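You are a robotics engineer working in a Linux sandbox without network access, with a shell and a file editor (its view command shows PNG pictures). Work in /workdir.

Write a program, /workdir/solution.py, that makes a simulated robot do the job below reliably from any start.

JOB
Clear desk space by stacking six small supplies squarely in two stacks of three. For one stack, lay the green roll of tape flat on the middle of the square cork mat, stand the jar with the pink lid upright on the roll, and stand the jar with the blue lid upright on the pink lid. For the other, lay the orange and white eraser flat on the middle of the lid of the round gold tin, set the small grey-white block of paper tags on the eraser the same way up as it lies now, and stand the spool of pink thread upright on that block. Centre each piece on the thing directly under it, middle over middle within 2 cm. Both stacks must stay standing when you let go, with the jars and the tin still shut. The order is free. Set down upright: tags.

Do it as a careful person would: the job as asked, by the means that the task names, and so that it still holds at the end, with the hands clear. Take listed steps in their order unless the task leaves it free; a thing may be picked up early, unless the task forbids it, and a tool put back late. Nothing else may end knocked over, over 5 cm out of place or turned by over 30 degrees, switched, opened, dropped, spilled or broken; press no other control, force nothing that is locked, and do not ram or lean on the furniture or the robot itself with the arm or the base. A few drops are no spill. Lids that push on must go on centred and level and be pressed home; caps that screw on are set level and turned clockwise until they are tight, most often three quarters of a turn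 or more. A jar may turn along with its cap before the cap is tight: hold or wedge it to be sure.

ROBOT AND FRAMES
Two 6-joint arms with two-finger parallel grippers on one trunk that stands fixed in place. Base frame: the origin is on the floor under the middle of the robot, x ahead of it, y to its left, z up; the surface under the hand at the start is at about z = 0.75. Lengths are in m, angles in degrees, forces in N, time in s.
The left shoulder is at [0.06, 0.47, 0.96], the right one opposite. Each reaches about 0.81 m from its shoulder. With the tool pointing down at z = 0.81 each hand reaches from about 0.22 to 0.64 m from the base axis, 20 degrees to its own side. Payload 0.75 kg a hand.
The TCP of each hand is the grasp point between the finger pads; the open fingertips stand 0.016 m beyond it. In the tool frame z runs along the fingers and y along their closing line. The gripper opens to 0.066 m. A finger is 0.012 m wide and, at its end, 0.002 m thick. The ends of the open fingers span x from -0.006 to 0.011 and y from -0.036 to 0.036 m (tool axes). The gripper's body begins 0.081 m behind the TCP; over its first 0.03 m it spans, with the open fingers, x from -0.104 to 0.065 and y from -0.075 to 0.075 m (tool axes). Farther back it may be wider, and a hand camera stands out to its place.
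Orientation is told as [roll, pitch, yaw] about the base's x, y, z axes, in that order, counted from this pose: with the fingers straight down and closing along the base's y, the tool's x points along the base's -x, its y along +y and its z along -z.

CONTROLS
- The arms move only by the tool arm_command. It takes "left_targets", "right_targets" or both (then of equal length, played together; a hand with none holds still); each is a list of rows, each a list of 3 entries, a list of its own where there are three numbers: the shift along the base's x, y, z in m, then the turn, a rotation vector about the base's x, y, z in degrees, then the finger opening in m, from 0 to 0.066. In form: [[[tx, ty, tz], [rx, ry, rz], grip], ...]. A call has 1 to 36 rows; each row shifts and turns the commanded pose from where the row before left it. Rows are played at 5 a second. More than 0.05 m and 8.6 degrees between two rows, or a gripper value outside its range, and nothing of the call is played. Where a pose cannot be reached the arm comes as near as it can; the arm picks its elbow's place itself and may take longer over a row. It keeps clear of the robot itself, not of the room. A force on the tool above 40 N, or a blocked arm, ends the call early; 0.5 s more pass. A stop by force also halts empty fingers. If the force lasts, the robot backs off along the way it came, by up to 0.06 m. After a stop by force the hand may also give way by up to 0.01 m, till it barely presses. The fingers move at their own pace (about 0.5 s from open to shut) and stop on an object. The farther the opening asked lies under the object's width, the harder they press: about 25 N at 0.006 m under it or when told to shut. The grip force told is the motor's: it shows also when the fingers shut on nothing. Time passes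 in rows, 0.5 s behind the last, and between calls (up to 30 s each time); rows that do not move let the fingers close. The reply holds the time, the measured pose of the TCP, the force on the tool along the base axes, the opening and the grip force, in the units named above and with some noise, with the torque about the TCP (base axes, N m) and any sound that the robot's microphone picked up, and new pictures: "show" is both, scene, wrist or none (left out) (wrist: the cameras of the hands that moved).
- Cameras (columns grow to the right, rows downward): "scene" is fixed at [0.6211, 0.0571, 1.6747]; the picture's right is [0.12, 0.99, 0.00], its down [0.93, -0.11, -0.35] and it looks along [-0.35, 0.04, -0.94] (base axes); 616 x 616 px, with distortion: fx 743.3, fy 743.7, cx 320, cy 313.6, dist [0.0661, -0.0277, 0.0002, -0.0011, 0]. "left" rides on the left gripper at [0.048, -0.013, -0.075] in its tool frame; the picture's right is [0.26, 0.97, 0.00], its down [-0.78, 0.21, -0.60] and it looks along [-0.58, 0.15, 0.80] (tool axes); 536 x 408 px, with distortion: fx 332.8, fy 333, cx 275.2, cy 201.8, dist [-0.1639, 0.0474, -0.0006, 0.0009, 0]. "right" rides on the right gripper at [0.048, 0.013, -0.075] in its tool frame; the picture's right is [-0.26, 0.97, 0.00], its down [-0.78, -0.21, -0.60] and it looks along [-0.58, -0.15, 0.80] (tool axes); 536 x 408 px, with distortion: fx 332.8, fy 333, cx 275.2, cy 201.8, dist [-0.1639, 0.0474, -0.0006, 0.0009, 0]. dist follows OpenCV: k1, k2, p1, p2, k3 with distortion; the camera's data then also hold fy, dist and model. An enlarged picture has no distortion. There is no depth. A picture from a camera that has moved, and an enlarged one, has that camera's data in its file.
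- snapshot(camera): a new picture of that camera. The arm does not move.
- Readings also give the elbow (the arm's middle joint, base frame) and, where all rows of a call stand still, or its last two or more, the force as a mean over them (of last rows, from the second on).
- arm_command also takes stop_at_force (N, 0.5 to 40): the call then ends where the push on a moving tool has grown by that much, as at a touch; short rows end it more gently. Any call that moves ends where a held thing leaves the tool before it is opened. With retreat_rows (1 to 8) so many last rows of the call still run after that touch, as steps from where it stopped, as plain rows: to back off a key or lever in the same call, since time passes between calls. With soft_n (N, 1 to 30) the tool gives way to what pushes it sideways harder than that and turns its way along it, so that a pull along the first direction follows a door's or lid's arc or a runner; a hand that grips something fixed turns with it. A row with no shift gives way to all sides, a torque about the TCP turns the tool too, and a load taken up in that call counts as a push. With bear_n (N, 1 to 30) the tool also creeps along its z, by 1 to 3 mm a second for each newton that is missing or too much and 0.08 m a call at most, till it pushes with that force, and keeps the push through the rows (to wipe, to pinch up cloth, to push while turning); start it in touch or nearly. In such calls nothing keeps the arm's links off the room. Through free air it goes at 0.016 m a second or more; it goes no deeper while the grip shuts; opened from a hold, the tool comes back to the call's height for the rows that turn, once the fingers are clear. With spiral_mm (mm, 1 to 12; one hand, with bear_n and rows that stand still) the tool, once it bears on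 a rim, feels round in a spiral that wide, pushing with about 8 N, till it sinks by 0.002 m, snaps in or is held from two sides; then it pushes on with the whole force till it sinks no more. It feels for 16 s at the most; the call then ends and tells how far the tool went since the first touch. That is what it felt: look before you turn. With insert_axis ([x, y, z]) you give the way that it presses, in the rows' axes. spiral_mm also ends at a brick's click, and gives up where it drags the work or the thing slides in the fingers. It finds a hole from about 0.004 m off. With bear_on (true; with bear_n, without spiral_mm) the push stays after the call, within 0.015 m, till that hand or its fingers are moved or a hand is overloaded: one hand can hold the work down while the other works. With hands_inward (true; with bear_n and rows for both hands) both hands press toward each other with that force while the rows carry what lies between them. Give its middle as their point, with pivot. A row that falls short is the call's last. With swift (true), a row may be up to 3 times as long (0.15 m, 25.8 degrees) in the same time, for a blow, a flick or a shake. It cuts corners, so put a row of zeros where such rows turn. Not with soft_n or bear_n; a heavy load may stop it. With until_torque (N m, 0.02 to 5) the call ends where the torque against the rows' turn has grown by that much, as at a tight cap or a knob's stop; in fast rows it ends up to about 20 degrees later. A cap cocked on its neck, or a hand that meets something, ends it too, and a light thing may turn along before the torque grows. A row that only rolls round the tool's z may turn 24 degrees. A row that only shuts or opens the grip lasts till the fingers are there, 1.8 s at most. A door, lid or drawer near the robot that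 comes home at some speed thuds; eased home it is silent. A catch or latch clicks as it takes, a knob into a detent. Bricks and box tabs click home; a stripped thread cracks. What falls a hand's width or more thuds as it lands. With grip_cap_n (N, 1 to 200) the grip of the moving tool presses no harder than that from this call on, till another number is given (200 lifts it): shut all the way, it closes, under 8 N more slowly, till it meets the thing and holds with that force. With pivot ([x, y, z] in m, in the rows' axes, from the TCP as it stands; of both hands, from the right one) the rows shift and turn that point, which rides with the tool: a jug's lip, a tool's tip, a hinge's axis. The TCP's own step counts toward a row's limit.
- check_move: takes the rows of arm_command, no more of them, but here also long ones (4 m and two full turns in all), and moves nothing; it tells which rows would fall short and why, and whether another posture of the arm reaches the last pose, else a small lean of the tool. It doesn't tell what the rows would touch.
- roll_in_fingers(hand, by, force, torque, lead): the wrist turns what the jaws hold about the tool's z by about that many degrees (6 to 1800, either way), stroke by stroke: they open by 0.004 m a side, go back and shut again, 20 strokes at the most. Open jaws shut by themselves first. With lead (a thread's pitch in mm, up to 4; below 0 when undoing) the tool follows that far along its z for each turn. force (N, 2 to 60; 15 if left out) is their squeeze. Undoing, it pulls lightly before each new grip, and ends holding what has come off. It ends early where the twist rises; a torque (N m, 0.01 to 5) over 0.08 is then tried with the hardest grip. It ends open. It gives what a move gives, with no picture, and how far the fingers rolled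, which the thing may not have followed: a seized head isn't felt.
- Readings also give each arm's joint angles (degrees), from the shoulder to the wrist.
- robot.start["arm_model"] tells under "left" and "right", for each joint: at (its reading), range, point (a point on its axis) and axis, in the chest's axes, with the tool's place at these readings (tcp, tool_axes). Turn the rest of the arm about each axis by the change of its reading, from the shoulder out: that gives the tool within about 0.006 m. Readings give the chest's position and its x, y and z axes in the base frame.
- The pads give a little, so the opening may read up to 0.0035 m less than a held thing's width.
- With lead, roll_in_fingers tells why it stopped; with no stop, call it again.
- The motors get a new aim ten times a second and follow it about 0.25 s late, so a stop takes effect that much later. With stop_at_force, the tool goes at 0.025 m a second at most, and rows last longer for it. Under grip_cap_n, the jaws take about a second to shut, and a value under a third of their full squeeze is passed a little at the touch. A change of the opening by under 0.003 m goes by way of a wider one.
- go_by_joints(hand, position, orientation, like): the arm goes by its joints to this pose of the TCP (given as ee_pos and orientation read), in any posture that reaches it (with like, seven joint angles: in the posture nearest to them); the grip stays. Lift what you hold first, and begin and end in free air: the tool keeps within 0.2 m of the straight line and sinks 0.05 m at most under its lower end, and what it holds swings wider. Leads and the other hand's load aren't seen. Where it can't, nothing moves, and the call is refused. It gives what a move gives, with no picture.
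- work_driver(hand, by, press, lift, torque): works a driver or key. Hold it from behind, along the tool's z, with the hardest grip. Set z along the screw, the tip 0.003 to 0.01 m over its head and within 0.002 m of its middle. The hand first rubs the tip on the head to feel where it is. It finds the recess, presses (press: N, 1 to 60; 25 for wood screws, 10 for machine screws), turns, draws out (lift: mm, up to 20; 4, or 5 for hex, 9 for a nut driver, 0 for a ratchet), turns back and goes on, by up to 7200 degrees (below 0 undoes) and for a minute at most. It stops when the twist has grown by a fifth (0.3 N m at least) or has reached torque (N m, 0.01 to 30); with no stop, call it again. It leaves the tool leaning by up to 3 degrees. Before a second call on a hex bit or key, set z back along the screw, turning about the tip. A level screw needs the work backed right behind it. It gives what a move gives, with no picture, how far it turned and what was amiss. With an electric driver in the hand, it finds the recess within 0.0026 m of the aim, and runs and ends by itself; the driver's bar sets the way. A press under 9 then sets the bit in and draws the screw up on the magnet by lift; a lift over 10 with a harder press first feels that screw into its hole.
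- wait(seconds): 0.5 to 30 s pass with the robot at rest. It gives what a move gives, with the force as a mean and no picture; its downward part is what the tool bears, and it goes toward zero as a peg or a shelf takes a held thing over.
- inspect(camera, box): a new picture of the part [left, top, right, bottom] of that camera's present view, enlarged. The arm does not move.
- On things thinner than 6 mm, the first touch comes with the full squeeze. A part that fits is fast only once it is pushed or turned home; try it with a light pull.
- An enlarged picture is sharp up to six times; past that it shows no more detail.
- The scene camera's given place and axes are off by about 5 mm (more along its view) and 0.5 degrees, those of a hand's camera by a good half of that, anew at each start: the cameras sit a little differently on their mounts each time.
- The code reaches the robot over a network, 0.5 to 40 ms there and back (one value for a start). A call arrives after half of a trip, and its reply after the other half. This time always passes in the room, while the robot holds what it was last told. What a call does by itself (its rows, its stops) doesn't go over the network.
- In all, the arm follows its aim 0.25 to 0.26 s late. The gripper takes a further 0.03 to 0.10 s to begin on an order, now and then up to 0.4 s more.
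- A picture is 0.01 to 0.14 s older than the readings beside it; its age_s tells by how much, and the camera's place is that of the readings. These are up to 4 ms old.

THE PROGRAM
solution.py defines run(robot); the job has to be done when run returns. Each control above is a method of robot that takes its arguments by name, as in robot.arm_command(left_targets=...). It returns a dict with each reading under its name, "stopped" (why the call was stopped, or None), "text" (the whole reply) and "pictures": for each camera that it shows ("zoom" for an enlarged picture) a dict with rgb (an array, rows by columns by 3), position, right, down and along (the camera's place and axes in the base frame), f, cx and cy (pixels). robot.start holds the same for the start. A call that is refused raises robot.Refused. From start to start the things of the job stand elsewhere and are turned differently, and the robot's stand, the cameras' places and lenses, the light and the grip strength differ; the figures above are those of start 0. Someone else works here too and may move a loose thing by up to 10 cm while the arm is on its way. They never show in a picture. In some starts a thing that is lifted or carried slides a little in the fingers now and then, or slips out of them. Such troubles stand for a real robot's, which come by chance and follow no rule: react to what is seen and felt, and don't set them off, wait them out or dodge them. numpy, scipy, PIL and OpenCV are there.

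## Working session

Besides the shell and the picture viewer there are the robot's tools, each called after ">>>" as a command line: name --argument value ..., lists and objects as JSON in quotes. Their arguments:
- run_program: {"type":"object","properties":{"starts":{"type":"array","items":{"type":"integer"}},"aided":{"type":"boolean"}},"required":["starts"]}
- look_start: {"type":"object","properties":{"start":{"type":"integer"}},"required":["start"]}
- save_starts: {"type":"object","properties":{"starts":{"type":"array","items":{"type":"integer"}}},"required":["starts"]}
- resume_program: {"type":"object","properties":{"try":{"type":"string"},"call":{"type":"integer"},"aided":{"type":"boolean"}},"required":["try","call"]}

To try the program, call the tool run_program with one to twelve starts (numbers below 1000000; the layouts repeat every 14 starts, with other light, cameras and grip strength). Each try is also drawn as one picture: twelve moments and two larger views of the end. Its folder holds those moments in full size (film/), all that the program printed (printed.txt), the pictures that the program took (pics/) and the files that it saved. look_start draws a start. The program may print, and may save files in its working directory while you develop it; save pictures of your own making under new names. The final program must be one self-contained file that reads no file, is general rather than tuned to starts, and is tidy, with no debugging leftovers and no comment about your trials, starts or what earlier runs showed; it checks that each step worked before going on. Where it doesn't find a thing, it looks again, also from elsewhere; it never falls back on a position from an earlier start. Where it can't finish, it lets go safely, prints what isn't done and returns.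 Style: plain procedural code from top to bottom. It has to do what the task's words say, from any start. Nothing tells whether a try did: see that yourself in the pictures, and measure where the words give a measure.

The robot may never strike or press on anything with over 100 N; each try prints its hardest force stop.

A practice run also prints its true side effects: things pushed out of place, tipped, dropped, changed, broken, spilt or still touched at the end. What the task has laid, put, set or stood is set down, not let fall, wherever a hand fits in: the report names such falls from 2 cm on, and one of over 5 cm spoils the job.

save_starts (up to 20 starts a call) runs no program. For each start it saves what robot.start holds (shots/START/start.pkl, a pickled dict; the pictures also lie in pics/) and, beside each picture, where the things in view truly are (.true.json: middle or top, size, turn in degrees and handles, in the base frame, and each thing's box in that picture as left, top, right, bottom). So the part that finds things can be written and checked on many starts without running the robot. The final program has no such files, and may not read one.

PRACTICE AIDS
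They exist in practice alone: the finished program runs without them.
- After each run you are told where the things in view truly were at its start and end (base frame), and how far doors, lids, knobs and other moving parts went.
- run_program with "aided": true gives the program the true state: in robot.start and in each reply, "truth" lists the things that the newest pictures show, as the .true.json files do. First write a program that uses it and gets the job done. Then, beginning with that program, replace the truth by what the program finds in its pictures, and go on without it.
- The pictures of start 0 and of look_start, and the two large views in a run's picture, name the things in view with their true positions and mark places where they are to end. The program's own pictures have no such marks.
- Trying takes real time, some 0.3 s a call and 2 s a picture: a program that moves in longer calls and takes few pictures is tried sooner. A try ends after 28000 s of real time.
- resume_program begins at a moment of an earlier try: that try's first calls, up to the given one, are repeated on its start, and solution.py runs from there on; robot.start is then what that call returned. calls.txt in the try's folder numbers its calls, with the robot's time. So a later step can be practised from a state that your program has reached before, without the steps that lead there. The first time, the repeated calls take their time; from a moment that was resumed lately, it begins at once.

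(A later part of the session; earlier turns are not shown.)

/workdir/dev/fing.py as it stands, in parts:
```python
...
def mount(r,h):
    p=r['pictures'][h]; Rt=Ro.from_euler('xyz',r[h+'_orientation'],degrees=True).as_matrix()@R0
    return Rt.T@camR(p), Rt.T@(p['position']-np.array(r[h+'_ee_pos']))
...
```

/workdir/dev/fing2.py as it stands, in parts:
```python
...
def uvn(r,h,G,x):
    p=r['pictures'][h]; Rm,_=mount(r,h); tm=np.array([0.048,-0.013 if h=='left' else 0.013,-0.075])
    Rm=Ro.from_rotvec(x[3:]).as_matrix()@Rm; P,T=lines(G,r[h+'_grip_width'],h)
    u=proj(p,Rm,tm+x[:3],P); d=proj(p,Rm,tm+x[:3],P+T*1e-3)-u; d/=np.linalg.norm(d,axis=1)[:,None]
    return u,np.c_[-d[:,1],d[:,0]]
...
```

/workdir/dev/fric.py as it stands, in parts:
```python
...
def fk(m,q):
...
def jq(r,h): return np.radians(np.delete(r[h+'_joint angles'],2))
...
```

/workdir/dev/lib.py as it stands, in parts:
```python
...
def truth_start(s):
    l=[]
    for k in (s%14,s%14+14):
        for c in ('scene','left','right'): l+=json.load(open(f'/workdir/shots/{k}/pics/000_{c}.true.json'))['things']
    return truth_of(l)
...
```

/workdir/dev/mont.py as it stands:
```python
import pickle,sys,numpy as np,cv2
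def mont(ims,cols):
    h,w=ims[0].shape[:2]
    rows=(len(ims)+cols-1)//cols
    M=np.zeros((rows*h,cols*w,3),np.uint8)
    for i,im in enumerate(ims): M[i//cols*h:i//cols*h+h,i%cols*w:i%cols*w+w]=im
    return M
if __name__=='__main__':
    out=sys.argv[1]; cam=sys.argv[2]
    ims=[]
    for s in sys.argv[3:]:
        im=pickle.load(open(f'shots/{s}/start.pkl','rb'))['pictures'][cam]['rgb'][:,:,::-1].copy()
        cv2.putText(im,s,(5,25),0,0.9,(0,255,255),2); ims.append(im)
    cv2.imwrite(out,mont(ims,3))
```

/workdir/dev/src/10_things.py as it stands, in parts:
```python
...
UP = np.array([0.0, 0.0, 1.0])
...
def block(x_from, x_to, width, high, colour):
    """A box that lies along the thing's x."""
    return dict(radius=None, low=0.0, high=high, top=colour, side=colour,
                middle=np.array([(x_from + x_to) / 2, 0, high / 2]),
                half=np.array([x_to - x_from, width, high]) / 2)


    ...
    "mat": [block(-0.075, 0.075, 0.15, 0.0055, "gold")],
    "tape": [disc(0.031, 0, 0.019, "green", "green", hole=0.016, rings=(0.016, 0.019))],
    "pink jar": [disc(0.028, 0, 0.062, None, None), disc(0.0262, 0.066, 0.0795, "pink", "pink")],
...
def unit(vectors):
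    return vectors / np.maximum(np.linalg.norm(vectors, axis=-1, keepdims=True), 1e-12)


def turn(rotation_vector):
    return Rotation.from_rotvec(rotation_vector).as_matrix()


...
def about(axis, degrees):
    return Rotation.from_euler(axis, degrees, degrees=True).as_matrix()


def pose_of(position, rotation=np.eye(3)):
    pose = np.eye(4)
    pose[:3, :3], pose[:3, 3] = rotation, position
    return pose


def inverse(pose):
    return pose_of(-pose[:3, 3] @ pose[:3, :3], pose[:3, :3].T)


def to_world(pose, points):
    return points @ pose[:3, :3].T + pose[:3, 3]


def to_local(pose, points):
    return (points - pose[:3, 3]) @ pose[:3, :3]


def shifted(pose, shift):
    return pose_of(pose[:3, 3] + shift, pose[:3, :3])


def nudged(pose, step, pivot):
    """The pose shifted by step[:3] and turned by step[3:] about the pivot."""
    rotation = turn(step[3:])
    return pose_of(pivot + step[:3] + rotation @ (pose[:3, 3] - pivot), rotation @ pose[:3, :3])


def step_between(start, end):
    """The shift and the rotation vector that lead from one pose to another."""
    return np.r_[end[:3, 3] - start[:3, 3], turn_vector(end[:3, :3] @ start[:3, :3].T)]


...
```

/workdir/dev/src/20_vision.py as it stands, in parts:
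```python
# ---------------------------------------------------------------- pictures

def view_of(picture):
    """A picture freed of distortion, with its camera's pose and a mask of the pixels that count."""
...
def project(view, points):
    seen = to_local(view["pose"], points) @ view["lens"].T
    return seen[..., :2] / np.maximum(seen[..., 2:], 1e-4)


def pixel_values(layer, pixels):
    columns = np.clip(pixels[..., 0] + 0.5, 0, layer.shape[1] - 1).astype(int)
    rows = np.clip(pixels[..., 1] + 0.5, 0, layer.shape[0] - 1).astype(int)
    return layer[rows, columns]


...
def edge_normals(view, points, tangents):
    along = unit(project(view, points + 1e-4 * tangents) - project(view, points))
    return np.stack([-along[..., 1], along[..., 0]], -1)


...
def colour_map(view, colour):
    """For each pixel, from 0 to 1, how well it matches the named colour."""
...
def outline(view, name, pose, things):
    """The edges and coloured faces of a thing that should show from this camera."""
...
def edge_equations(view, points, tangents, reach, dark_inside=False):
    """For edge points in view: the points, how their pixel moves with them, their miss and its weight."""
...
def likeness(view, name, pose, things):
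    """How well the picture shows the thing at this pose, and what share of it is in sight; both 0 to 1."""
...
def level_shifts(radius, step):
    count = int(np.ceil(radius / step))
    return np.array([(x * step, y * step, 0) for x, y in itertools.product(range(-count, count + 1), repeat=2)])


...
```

View /workdir/dev/a.png

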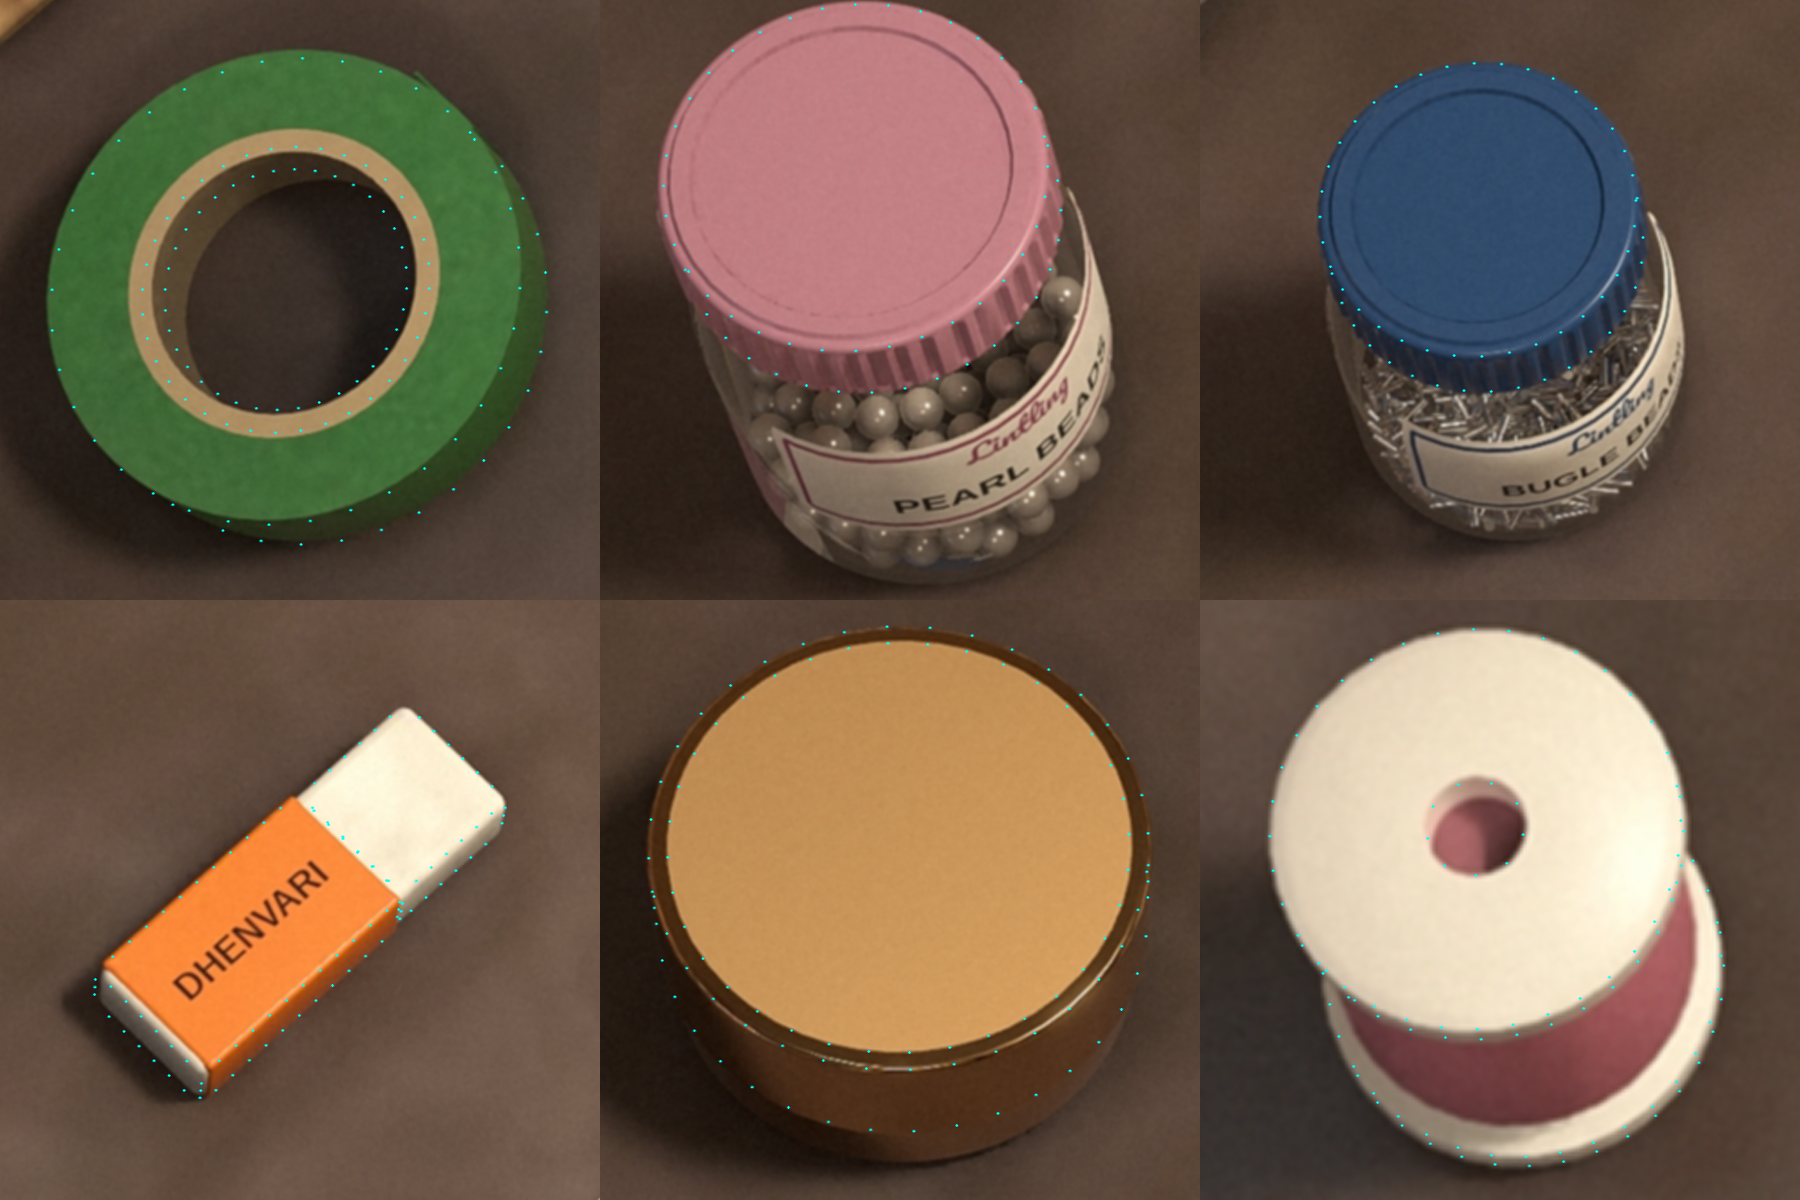

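```bash
cd /workdir/dev; sed -i 's/hole=0.016, rings=(0.016, 0.019)/hole=0.017, rings=(0.017, 0.02)/' src/10_things.py
cat > src/30_hand.py <<'E'
# ---------------------------------------------------------------- the hand

FULL_OPENING = 0.066
FINGERS_DOWN = np.diag([-1.0, 1.0, -1.0])
PINCH = np.array([0.0036, 0.0, 0.0157])  # midway between the fingertips, in the tool frame

# Corners of the finger on the tool's +y side, with y counted from its pad. The first five run along its outline.
FINGER = np.array([(0.0153, 0.0173, -0.019), (0.0087, 0.0012, 0.0157), (0.0087, 0, 0.0157), (-0.0015, 0, 0.0157),
                   (-0.0242, 0.0063, -0.048), (-0.032, 0.0085, -0.07), (-0.032, 0.042, -0.07),
                   (0.02, 0.032, -0.05), (0.02, 0.0055, -0.045)])
KNUCKLE = np.array([(x, y, z) for y in (0.005, 0.03) for x, z in ((0.03, -0.049), (0.031, -0.06), (0.015, -0.075))])


def finger_points(points, opening, side):
    return (points + [0, opening / 2, 0]) * [1, side, 1]


def read_pose(reply, hand):
    return pose_of(reply[hand + "_ee_pos"], about("xyz", reply[hand + "_orientation"]) @ FINGERS_DOWN)


def mask_fingers(view, tool, opening):
    covered = np.zeros(view["free"].shape, np.uint8)
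    for corners, side in itertools.product((FINGER, KNUCKLE), (-1, 1)):
        pixels = project(view, to_world(tool, finger_points(corners, opening, side)))
        cv2.fillConvexPoly(covered, cv2.convexHull(np.clip(pixels, -9000, 9000).round().astype(np.int32)), 1)
    view["free"] = view["free"] & (cv2.dilate(covered, np.ones((9, 9), np.uint8)) == 0)


def camera_mount(replies, hand):
    """The hand camera's pose in the tool frame, from where the empty fingers show in these replies' pictures."""
    views = [view_of(reply["pictures"][hand]) for reply in replies]
    view = dict(views[-1], image=np.max([each["image"] for each in views], axis=0))
    view["pose"] = inverse(read_pose(replies[-1], hand)) @ view["pose"]
    points, tangents = [], []
    for side in (-1, 1):
        corners = finger_points(FINGER, replies[-1][hand + "_grip_width"], side)
        for i, count in ((0, 14), (2, 7), (3, 20)):
            points += list(np.linspace(corners[i], corners[i + 1], count + 2)[1:-1])
            tangents += [side * unit(corners[i + 1] - corners[i])] * count
    points, tangents = np.array(points), np.array(tangents)

    shifts = np.concatenate([level_shifts(0.008, 0.0006) + UP * z for z in np.arange(-0.015, 0.016, 0.0012)])
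    shifts = shifts @ view["pose"][:3, :3].T
    pixels, normals = project(view, points - shifts[:, None]), edge_normals(view, points, tangents)
    red = view["image"][..., 0]
    dark = np.percentile(pixel_values(red, project(view, points) - 12 * normals), 60)
    red = np.clip(red, dark + 10, dark + 50)
    contrast = (pixel_values(red, pixels + 3 * normals) - pixel_values(red, pixels - 3 * normals)).mean(1)
    view["pose"] = shifted(view["pose"], shifts[contrast.argmax()])
    for reach in (5, 4, 3, 3):
        _, slopes, misses, weights = edge_equations(view, points, tangents, reach, dark_inside=True)
        step = np.linalg.solve(slopes.T @ (slopes * weights[:, None]) + np.eye(3) / 0.002 ** 2, slopes.T @ (weights * misses))
        view["pose"] = shifted(view["pose"], -step)
    return view["pose"]


def best_turn(view, things, pivot, span, step):
    """Turns the camera about the pivot, by up to span degrees an axis, till the things show their colours."""
    shapes = [outline(view, name, pose, things) for name, pose in things.items()]
    points, colours = (np.concatenate([shape[key] for shape in shapes]) for key in ("faces", "colours"))
    turns = np.radians(list(itertools.product(np.arange(-span, span + step / 2, step), repeat=3)))
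    scores = -np.linalg.norm(turns, axis=1)
    for colour in set(colours):
        pixels = project(view, (points[colours == colour] - pivot) @ turn(turns) + pivot)
        layer = cv2.GaussianBlur((colour_map(view, colour) - 0.5) * view["free"], (0, 0), 3)
        scores = scores + pixel_values(layer, pixels).sum(1) * (4 if colour == "gold" else 1)
    view["pose"] = nudged(view["pose"], np.r_[0, 0, 0, turns[scores.argmax()]], pivot)


E
cat > t_reg.py <<'E'
from lib import *
out=[]
for s in (0,4,6):
  L=pickle.load(open(f'../runs/003_start{s}/log.pkl','rb')); T=truth_start(s)
  for hh in ('left','right'):
    rs=[(t,r,c) for t,h,r,c in L if h==hh and hh in (r.get('pictures') or {})]
    M=camera_mount([r for t,r,c in rs[:3]],hh); print(s,hh,M[:3,3]*1000,camera_mount([L[0][2]],hh)[:3,3]*1000,camera_mount([rs[5][1]],hh)[:3,3]*1000)
    for t,r,c in rs:
        v=view_of(r['pictures'][hh]); tool=read_pose(r,hh); v['pose']=tool@M; mask_fingers(v,tool,r[hh+'_grip_width']); piv=tool[:3,3]
        best_turn(v,T,piv,8,1)
        N=[n for n in T if to_local(v['pose'],T[n][:3,3])[2]>0.05]
        for reach in (0.008,0.003):
            fit(v,T,{n:np.array([.0004,.0004,0,0,0,.005]) for n in N},np.array([.01]*3+[.1]*3),piv,reach)
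        e=step_between(tool,v['pose']@inverse(M)); Y=about('z',c[1][2])
        lk={n:likeness(v,n,T[n],T) for n in N}
        out.append((s,hh,t,r,c,M,v['pose'],lk))
        if s==int(sys.argv[1]): print('  ',t,*(c[0]*1000).round().astype(int),*c[1][1:],(e[:3]@Y*1000).round(1),np.degrees(e[3:]@Y).round(1),' '.join('%s%.1f'%(n[:3],a) for n,(a,b) in lk.items() if b>0.3))
pickle.dump(out,open('reg.pkl','wb'))
E
time python3 t_reg.py 4
```

```text
0 left [ 47.27 -12.33 -73.95] [ 47.27 -12.34 -73.91] [ 47.34 -12.39 -73.84]
0 right [ 49.14  15.49 -74.28] [ 49.11  15.51 -74.17] [ 48.96  15.54 -74.18]
4 left [ 52.24 -12.08 -78.74] [ 52.12 -12.16 -78.89] [ 52.27 -12.04 -78.72]
   hi 360 250 970 0 0 [ 0.1  2.5 -1.1] [-3.4  1.4  4.4] mat0.7 tap1.0
   lo 360 250 900 0 0 [1.1 4.2 0.4] [-4.2  2.   4.8] mat0.6 tap1.0
   up 360 250 970 0 0 [-2.1  2.  -0.6] [-3.1  0.9  3.9] mat0.7 tap1.0
   hi 360 200 970 0 -45 [-2.5 -1.6 -0.5] [-2.6 -0.9  3.6] mat0.9 tap0.9 pin0.8
   lo 360 200 900 0 -45 [-1.9 -0.4 -0.4] [-2.5 -0.7  4.1] mat0.8 tap1.0 pin0.6
   s0 374 186 900 0 -45 [-1.8 -0.6 -0.4] [-2.6 -0.8  4. ] mat0.8 tap1.0 pin0.6
   s0 352 208 900 0 -45 [-1.7 -0.4 -0.3] [-2.4 -0.6  4.2] mat0.7 tap1.0 pin0.6
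   s1 374 214 900 0 -45 [-1.7 -0.6 -0.6] [-2.5 -0.8  4.1] mat0.7 tap1.0 pin0.6
   s1 352 192 900 0 -45 [-2.1 -0.3 -0.5] [-2.5 -0.6  4. ] mat0.8 tap0.9 pin0.7
   s2 360 200 920 0 -45 [-2.2 -0.7 -0.7] [-2.5 -0.7  4. ] mat0.8 tap1.0 pin0.6
   s2 360 200 888 0 -45 [-1.6 -0.2 -0.3] [-2.6 -0.7  4.2] mat0.8 tap1.0 pin0.6
   up 360 200 970 0 -45 [-2.5 -1.4 -0.3] [-2.5 -0.8  3.8] mat0.9 tap1.0 pin0.8
   hi 360 200 970 0 -90 [ 0.7 -2.   2.4] [-1.9 -1.6  3.8] mat0.9 tap0.9 pin0.8 blu0.8 tin0.7 era0.6 tag0.6 spo0.6
   lo 360 200 900 0 -90 [-0.1 -1.3  1.7] [-1.9 -1.6  4.2] mat0.7 tap1.0 pin0.8 blu0.8 tin0.7 era0.4 tag0.6 spo0.6
   up 360 200 970 0 -90 [ 0.7 -2.1  2.2] [-1.8 -1.6  3.8] mat0.9 tap1.0 pin0.8 blu0.9 tin0.7 era0.6 tag0.6 spo0.6
   hi 450 140 970 -15 -40 [-2.  -0.4  1.6] [-3.1 -0.4  3.3] mat1.0 blu0.9 tin0.6 era0.6
   lo 450 140 900 -15 -40 [-2.6  5.9 -6.4] [-8.   3.4  5.1] mat0.3 blu0.5
   up 450 140 970 -15 -40 [-1.8  0.5  1.8] [-3.1 -0.5  3.3] mat1.0 blu0.9 era0.5
   hi 330 50 970 -15 -60 [-0.8 -0.1  1.1] [-3.1 -0.2  3.5] mat0.8 pin0.9 blu0.9 tin0.7 era0.6 tag0.8 spo0.8
   lo 330 50 900 -15 -60 [-1.4  1.3  0.8] [-3.1 -0.4  3.8] mat0.7 pin0.9 blu1.0 tin0.7 era0.5 tag0.8 spo0.6
   up 330 50 970 -15 -60 [-0.8  0.1  1. ] [-3.1 -0.3  3.5] mat0.7 pin0.9 blu1.0 tin0.6 era0.6 tag0.7 spo0.7
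   hi 470 0 970 -30 -45 [-0.8  2.8 -0.7] [-3.9 -0.2  2.5] pin1.0 tin0.7 tag1.0
   lo 470 0 900 -30 -45 [-0.5  4.3 -0.2] [-3.8  0.   2.9] pin0.8 tin0.6
   s0 484 -14 900 -30 -45 [-0.6  3.8 -0.2] [-3.7 -0.1  2.8] pin0.9 tin0.7
   s0 462 8 900 -30 -45 [-0.7  3.5  0.4] [-3.6  0.   3.3] pin0.9 blu0.9 tin0.6 era0.8
   s1 484 14 900 -30 -45 [-0.5  4.1  0.2] [-3.7 -0.1  2.9] pin0.9 tin0.7
   s1 462 -8 900 -30 -45 [-0.4  4.2 -0.2] [-3.8  0.1  3. ] pin0.8 tin0.6 tag0.6
   s2 470 0 920 -30 -45 [-0.5  3.8 -0.3] [-3.7 -0.1  3. ] pin0.9 tin0.6
   s2 470 0 888 -30 -45 [-0.1  4.1 -0.3] [-3.6 -0.1  3. ] pin0.9 tin0.6
   up 470 0 970 -30 -45 [-0.6  3.1 -0.2] [-3.8 -0.1  2.6] pin0.9 tin0.6 tag0.8
   grip 400 120 930 -10 -45 [ 0.4 -0.7  2.6] [-2.7  0.5  3.9] mat0.8 pin0.9 spo0.6
   grip 400 120 930 -10 -45 [ 0.5 -0.6  2.6] [-2.7  0.4  3.9] mat0.8 pin0.9 spo0.6
   grip 400 120 930 -10 -45 [ 0.7 -0.6  2.8] [-2.7  0.6  3.7] mat0.7 pin0.8 spo0.6
   grip 400 120 930 -10 -45 [ 0.3 -0.8  2.5] [-2.7  0.5  3.7] mat0.7 pin0.9 blu0.8 spo0.6
   grip 400 120 930 -10 -45 [-1.3 -0.   1.6] [-2.9 -0.2  3.8] mat0.7 blu0.7 era0.4 spo0.6
4 right [ 46.15  12.58 -75.17] [ 46.1   12.66 -75.4 ] [ 46.1   12.58 -75.28]
   hi 360 -250 970 0 0 [ 6.  -7.5 -3.6] [-1.   0.1  2.1] tin0.7 era0.4 tag1.0
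   lo 360 -250 900 0 0 [23.2  2.7 13.6] [-4.4 10.   0.6] tin0.3 era0.4 tag0.5
   up 360 -250 970 0 0 [ 6.2 -6.8 -2.9] [-1.1  0.2  2.3] tin0.7 era0.5 tag1.0
   hi 360 -200 970 0 45 [ 0.  -3.8 -2.3] [-2.1  0.7  1.6] mat0.7 pin0.6 blu0.7 tin0.7 era0.4 tag1.0 spo0.8
   lo 360 -200 900 0 45 [-0.4 -3.5 -1.7] [-2.   0.8  1.9] mat0.8 pin0.8 blu0.8 tin0.7 era0.6 tag1.0
   s0 374 -186 900 0 45 [-0.4 -3.6 -2.1] [-2.   0.8  1.9] mat0.7 pin0.7 blu0.6 tin0.7 era0.5 tag0.9
   s0 352 -208 900 0 45 [-0.4 -3.4 -1.9] [-2.   0.8  2.1] mat0.8 pin0.7 blu0.9 tin0.7 era0.6 tag1.0
   s1 346 -186 900 0 45 [-0.5 -3.7 -1.7] [-2.   0.7  2. ] mat0.8 pin0.7 blu0.9 tin0.6 era0.5 tag0.9
   s1 368 -208 900 0 45 [-0.4 -3.5 -1.8] [-1.9  0.9  2. ] pin0.8 blu0.8 tin0.7 era0.6 tag1.0
   s2 360 -200 920 0 45 [-0.5 -3.7 -2.2] [-1.9  0.8  2. ] mat0.8 pin0.7 blu0.8 tin0.7 era0.5 tag1.0
   s2 360 -200 888 0 45 [-0.6 -3.7 -1.8] [-1.8  0.8  2. ] mat0.7 pin0.7 blu0.8 tin0.7 era0.5 tag1.0
   up 360 -200 970 0 45 [-0.  -3.5 -2.5] [-2.1  0.7  1.6] mat0.8 pin0.7 blu0.8 tin0.7 era0.4 tag1.0
   hi 360 -200 970 0 90 [-2.  -1.7 -1.6] [-1.1  2.   1.6] mat0.9 tap0.9 pin0.8 blu0.9 tin0.7 era0.6 tag1.0 spo0.8
   lo 360 -200 900 0 90 [-2.5 -1.4 -1. ] [-1.  2.  2.] mat0.9 tap0.7 pin0.7 blu0.9 tin0.5 era0.5 tag1.0 spo0.6
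   up 360 -200 970 0 90 [-2.  -1.6 -1.4] [-1.1  2.   1.7] mat0.9 tap0.9 pin0.6 blu0.9 tin0.7 era0.6 tag1.0 spo0.8
   hi 450 -140 970 -15 40 [1.3 3.3 0.7] [-4.   1.4  1. ] mat0.6 pin0.7 blu0.9 tin0.6
   lo 450 -140 900 -15 40 [ 0.3 -1.3 -1.9] [-2.2  1.2  1.8] pin0.7 blu0.9 tin0.9
   up 450 -140 970 -15 40 [-0.5 -0.6 -2.9] [-2.6  0.5  1.3] pin0.7 blu0.9 tin1.0
   hi 330 -50 970 -15 60 [-0.5 -1.7 -3.9] [-2.5  0.8  1.5] mat0.7 tap1.0 blu0.9 tin0.6
   lo 330 -50 900 -15 60 [-0.6 -2.5 -3.4] [-2.4  0.9  1.9] mat0.6 tap0.9 blu0.8
   up 330 -50 970 -15 60 [-0.6 -2.1 -4.2] [-2.4  0.8  1.6] mat0.7 tap0.9 blu0.9 tin0.6
   hi 470 0 970 -30 45 [-0.9  1.  -3.7] [-3.   0.   1.1] mat0.9 tap0.9 pin1.0
   lo 470 0 900 -30 45 [ 1.  -1.8 -3.3] [-1.3  0.3  1.3] mat0.6 pin0.9
   s0 484 14 900 -30 45 [ 4.5 -3.8 -1.2] [1.2 5.3 4.6] mat0.2 pin0.9
   s0 462 -8 900 -30 45 [5.9 4.8 5.5] [  3.6  -1.7 -12.1] mat0.2 pin0.7
   s1 456 14 900 -30 45 [ 0.6 -0.5 -4.5] [-2.7 -0.   1.7] mat0.7 pin0.9
   s1 478 -8 900 -30 45 [ 0.3 -3.3 -2.3] [ 0.8 -0.1  0.6] mat0.3 pin0.7
   s2 470 0 920 -30 45 [ 3.3 -2.5 -0.4] [ 0.7  1.3 -2.3] mat0.3 pin0.7
   s2 470 0 888 -30 45 [ 2.9 -0.6  0.1] [-0.   0.  -3.7] mat0.2 pin0.7
   up 470 0 970 -30 45 [-5.8  5.8  5.9] [-4.2  0.9  0.1] mat0.7 pin0.8
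   grip 400 -120 930 -10 45 [-0.  -1.7 -3.4] [-2.3  0.5  1.6] mat0.7 pin0.7 blu0.7 tin0.8 era0.7
   grip 400 -120 930 -10 45 [ 0.4  1.7 -2.1] [-3.9  1.1  0.8] mat0.6 pin0.6 tin0.5 era0.5
   grip 400 -120 930 -10 45 [-0.2 -2.8 -2.8] [-2.1  0.6  1.6] pin0.7 tin0.8 era0.6
   grip 400 -120 930 -10 45 [ 0.7 -3.2 -1.7] [-2.   1.2  1.9] pin0.7 tin0.6 era0.5
   grip 400 -120 930 -10 45 [ 3.3  1.  -1.6] [-3.6  2.4  1.2] blu0.9 tin0.5 era0.5
6 left [ 45.86 -15.12 -72.88] [ 45.81 -15.12 -72.92] [ 45.79 -15.1  -73.1 ]
6 right [ 48.82  13.24 -80.4 ] [ 48.79  13.35 -80.42] [ 48.79  13.4  -80.33]
real	1m57.163s
user	1m55.526s
sys	0m2.416s
```

```bash
cd /workdir/dev; cat > t_joint.py <<'E'
from lib import *
from fric import fk,jq
from scipy.optimize import least_squares
out=pickle.load(open('reg.pkl','rb'))
for s in (0,4,6):
  AM=pickle.load(open(f'../shots/{s}/start.pkl','rb'))['arm_model']
  for hh in ('left','right'):
    D=[(r,M,P,t,c) for s_,h,t,r,c,M,P,lk in out if s_==s and h==hh and sum(a>0.55 and b>0.4 for a,b in lk.values())>=2 and min(a for n,(a,b) in lk.items() if b>0.3 and n!='eraser')>0.55 and t[0] not in 'sg']
    E=np.array([step_between(read_pose(r,hh),P@inverse(M)) for r,M,P,t,c in D]); J=np.array([fk(AM[hh],jq(r,hh))[2] for r,M,P,t,c in D])
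    sg=np.array([.001]*3+[.005]*3)
    def RB(r): R=read_pose(r,hh)[:3,:3]; return np.block([[R,np.zeros((3,3))],[np.zeros((3,3)),R]])
    I=np.tile(np.eye(6),(len(D),1,1)); B=np.array([RB(d[0]) for d in D])
    for nm,A in (('const',I),('tool',B),('joint',J),('joint+sag',np.concatenate([J,J[:,:,1:3]*J[:,2:3,1:3]],2)),('joint+xyz',np.concatenate([J,I[:,:,:3]],2))):
        f=lambda x:((A@x-E)/sg).ravel()
        x=least_squares(f,np.zeros(A.shape[2]),loss='soft_l1').x; r=A@x-E
        print(s,hh,len(D),nm,np.degrees(x).round(1),'rms',(r[:,:3].std(0)*1000).round(1),np.degrees(r[:,3:].std(0)).round(2))
E
python3 t_joint.py
```

```text
0 left 17 const [-0.1  0.   0.  -2.7  2.2 -0.1] rms [2.2 2.  0.8] [0.68 0.31 0.36]
0 left 17 tool [ 0.1 -0.  -0.   3.1 -0.2 -0.3] rms [2.4 2.1 0.7] [1.01 0.91 0.6 ]
0 left 17 joint [-1.5 -0.5  0.7  4.  -0.4 -2.8] rms [0.5 0.8 1.1] [0.23 0.14 0.08]
0 left 17 joint+sag [-1.5 -1.1  0.7  4.  -0.4 -2.8 -1.1 -0. ] rms [0.5 0.8 0.7] [0.21 0.14 0.08]
0 left 17 joint+xyz [-1.6  0.2  0.1  4.  -0.6 -2.9 -0.2  0.1  0.1] rms [0.5 0.8 0.8] [0.23 0.14 0.08]
0 right 13 const [-0.3  0.6  0.2  4.5 -2.  -2.6] rms [1.7 1.2 3.5] [0.72 0.73 0.51]
0 right 13 tool [-0.3  0.5 -0.1 -1.3 -4.4  2.7] rms [2.9 2.7 3. ] [0.66 1.5  0.43]
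0 right 13 joint [ 0.7 -2.1  3.2  1.7 -5.5  2.7] rms [1.3 2.2 2.3] [0.6  0.29 0.3 ]
0 right 13 joint+sag [ 0.7 -2.5  3.1  1.7 -5.6  2.7 -0.7 -0.5] rms [1.3 2.2 2.1] [0.6  0.31 0.3 ]
0 right 13 joint+xyz [-0.5 -0.3  0.   1.8 -4.2  1.6 -0.8 -0.1 -0.1] rms [1.4 0.7 2.2] [0.59 0.28 0.32]
4 left 17 const [-0.   0.1  0.  -2.4  1.9  3.7] rms [1.6 1.3 1.1] [0.69 0.57 0.58]
4 left 17 tool [ 0.   0.  -0.   2.3 -0.4 -4. ] rms [1.8 1.3 1.1] [0.68 0.76 0.32]
4 left 17 joint [-1.1 -0.5  0.6  2.9 -0.5  1.7] rms [1.2 1.6 1.2] [0.6  0.29 0.3 ]
4 left 17 joint+sag [-1.1 -0.9  0.9  2.9 -0.5  1.7 -0.9  0.6] rms [1.2 1.5 1. ] [0.6  0.29 0.3 ]
4 left 17 joint+xyz [-0.8 -0.   0.4  2.9 -0.6  2.   0.   0.2  0.1] rms [1.  1.5 1.1] [0.61 0.29 0.29]
4 right 15 const [ 0.1 -0.1 -0.1 -2.  -1.1  1.6] rms [3.1 2.5 2.4] [0.79 0.67 0.5 ]
4 right 15 tool [ 0.  -0.1  0.1  2.   0.8 -1.9] rms [3.7 2.3 2.4] [0.82 0.53 0.38]
4 right 15 joint [ 0.6  0.5 -0.3 -2.3  0.4 -0.3] rms [2.7 2.  2.7] [0.78 0.49 0.37]
4 right 15 joint+sag [ 0.6  1.3 -1.1 -2.3  0.5 -0.3  1.7 -2.5] rms [2.6 2.1 2.3] [0.79 0.47 0.37]
4 right 15 joint+xyz [ 0.7 -0.2 -0.6 -2.3  1.5 -0.2  0.1  0.  -0.4] rms [2.7 2.1 2.4] [0.78 0.49 0.36]
6 left 13 const [-0.  -0.3 -0.1  2.3 -3.2 -2.7] rms [2.6 1.5 1.4] [0.51 0.32 0.5 ]
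6 left 13 tool [-0.3 -0.2  0.1 -3.3 -0.5  3.1] rms [3.8 1.3 1.5] [1.25 0.41 0.46]
6 left 13 joint [ 2.1  0.4 -0.3 -4.  -0.8  0.6] rms [1.1 1.2 1.3] [0.4  0.28 0.44]
6 left 13 joint+sag [ 2.1  0.6 -0.6 -4.  -0.8  0.6  0.4 -0.8] rms [1.1 1.2 1.3] [0.4  0.28 0.44]
6 left 13 joint+xyz [ 1.1  1.  -1.  -4.  -0.6 -0.3 -0.4 -0.2  0. ] rms [0.9 0.5 1.3] [0.34 0.24 0.4 ]
6 right 10 const [-0.   0.1  0.  -0.1 -0.9  3. ] rms [0.9 1.5 2.6] [0.93 0.2  0.25]
6 right 10 tool [-0.   0.1 -0.   0.7 -0.2 -3.1] rms [1.1 1.4 2.6] [0.73 0.17 0.19]
6 right 10 joint [ 0.4 -0.2  0.3 -0.7 -0.6 -2.4] rms [0.9 1.2 2.5] [0.76 0.12 0.2 ]
6 right 10 joint+sag [ 0.4 -0.1  0.9 -0.7 -0.6 -2.4  0.2  2.1] rms [1.  1.1 2.3] [0.79 0.14 0.2 ]
6 right 10 joint+xyz [ 1.1 -2.5  2.2 -0.7 -0.2 -1.7  0.6  0.2 -0.4] rms [0.7 0.8 2. ] [0.79 0.1  0.21]
```

```bash
cd /workdir; cat > dev/fric3.py <<'E'
import sys; sys.path.insert(0,'dev')
from fric import *
for run in ['runs/003_start0','runs/003_start4','runs/003_start6']:
  L=pickle.load(open(run+'/log.pkl','rb')); M=L[0][2]['arm_model']
  for hh in ('left','right'):
    E=[];Tq=[];Lv=[]
    r=L[0][2]; t0=fk(M[hh],jq(r,hh))[2].T@np.r_[r[hh+'_contact_force'],r[hh+'_ft_torque']]
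    for tag,h,r,c in L[1:]:
        if h!=hh or tag[:1]!='s': continue
        p,R,J=fk(M[h],jq(r,h))
        e=np.r_[c[0]-r[h+'_ee_pos'],(Ro.from_euler('xyz',c[1],degrees=True)*Ro.from_euler('xyz',r[h+'_orientation'],degrees=True).inv()).as_rotvec()]
        E.append(np.degrees(np.linalg.solve(J,e))); Tq.append(J.T@np.r_[r[h+'_contact_force'],r[h+'_ft_torque']]); Lv.append(J[2,1])
    E=np.array(E);Tq=np.array(Tq)
    F=np.array([np.polyfit(E[:,j],Tq[:,j],1) for j in range(6)]); res=Tq-(E*F[:,0]+F[:,1])
    print(run[-6:],hh,'Nm/deg',F[:,0],'zero at',-F[:,1]/F[:,0],'res',res.std(0),'start',t0)
    z=-F[:,1]/F[:,0]
    for b,l in zip((E-z).reshape(-1,48,6),np.array(Lv)[::48]): print('      lever %.2f'%l,'out',b[1:5].mean(0)[[1,2,4]],'in',b[8:13].mean(0)[[1,2,4]])
E
python3 dev/fric3.py
```

```text
start0 left Nm/deg [-1.89 -0.23 -8.81 -0.23  8.41  0.02] zero at [ 0.01  0.56 -0.34 -0.1   0.07  0.16] res [0.26 1.85 1.42 0.11 1.34 0.03] start [ 0.02  0.28  0.39 -0.01  0.05  0.01]
      lever -0.40 out [-0.7  -0.6   0.32] in [-2.93  0.5  -0.2 ]
      lever -0.62 out [-0.85 -0.9   0.42] in [-3.87  0.68 -0.28]
start0 right Nm/deg [-1.94 -0.28 -8.    0.05  5.37  0.02] zero at [-0.04 -0.32 -0.31  0.   -0.05 -0.71] res [0.36 1.73 1.82 0.13 1.75 0.03] start [-0.07  0.46  0.74  0.02  0.35 -0.  ]
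      lever -0.40 out [ 0.03 -0.46  0.23] in [-1.95  0.52 -0.18]
      lever -0.51 out [-0.08 -0.48  0.1 ] in [-2.38  0.61 -0.32]
      lever -0.62 out [-0.13 -0.66  0.38] in [-2.68  0.44 -0.13]
start4 left Nm/deg [-1.73 -0.35 -7.18 -0.01  6.64 -0.01] zero at [-0.02 -0.31 -0.43  3.04  0.16  0.85] res [0.36 1.52 1.83 0.12 1.25 0.04] start [-0.06  0.05 -0.02  0.   -0.05  0.01]
      lever -0.40 out [ 0.21 -0.49  0.29] in [-2.03  0.63 -0.27]
      lever -0.62 out [ 0.07 -0.94  0.48] in [-2.93  0.73 -0.41]
start4 right Nm/deg [-1.85 -0.32 -7.99  0.18  5.56  0.02] zero at [-0.06 -0.36 -0.35 -0.    0.06 -0.64] res [0.28 1.57 1.63 0.11 1.26 0.03] start [-0.4   0.26  0.09 -0.19 -0.06 -0.01]
      lever -0.40 out [ 0.3  -0.55  0.38] in [-1.93  0.31 -0.16]
      lever -0.51 out [ 0.   -0.38  0.33] in [-2.39  0.49 -0.27]
      lever -0.62 out [-0.   -0.62  0.31] in [-2.99  0.81 -0.52]
start6 left Nm/deg [-1.89 -0.42 -7.35  0.23  4.91 -0.02] zero at [-0.06 -0.8  -0.28 -0.1  -0.02  0.52] res [0.34 1.55 1.98 0.13 1.56 0.04] start [ 0.15 -0.22 -0.07  0.08  0.07 -0.03]
      lever -0.40 out [ 0.59 -0.32  0.08] in [-1.62  0.45 -0.29]
      lever -0.62 out [ 0.46 -0.84  0.66] in [-2.43  0.41 -0.14]
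start6 right Nm/deg [-1.8  -0.26 -7.9   0.02  6.02  0.06] zero at [-0.02  0.2  -0.2   0.22 -0.11 -0.04] res [0.34 1.63 1.8  0.12 1.4  0.04] start [ 0.13 -0.02 -0.18  0.07 -0.12  0.02]
      lever -0.40 out [-0.48 -0.47  0.28] in [-2.7   0.42 -0.1 ]
      lever -0.51 out [-0.57 -0.53  0.27] in [-3.04  0.65 -0.42]
      lever -0.62 out [-0.55 -0.88  0.53] in [-3.39  0.37 -0.11]
```

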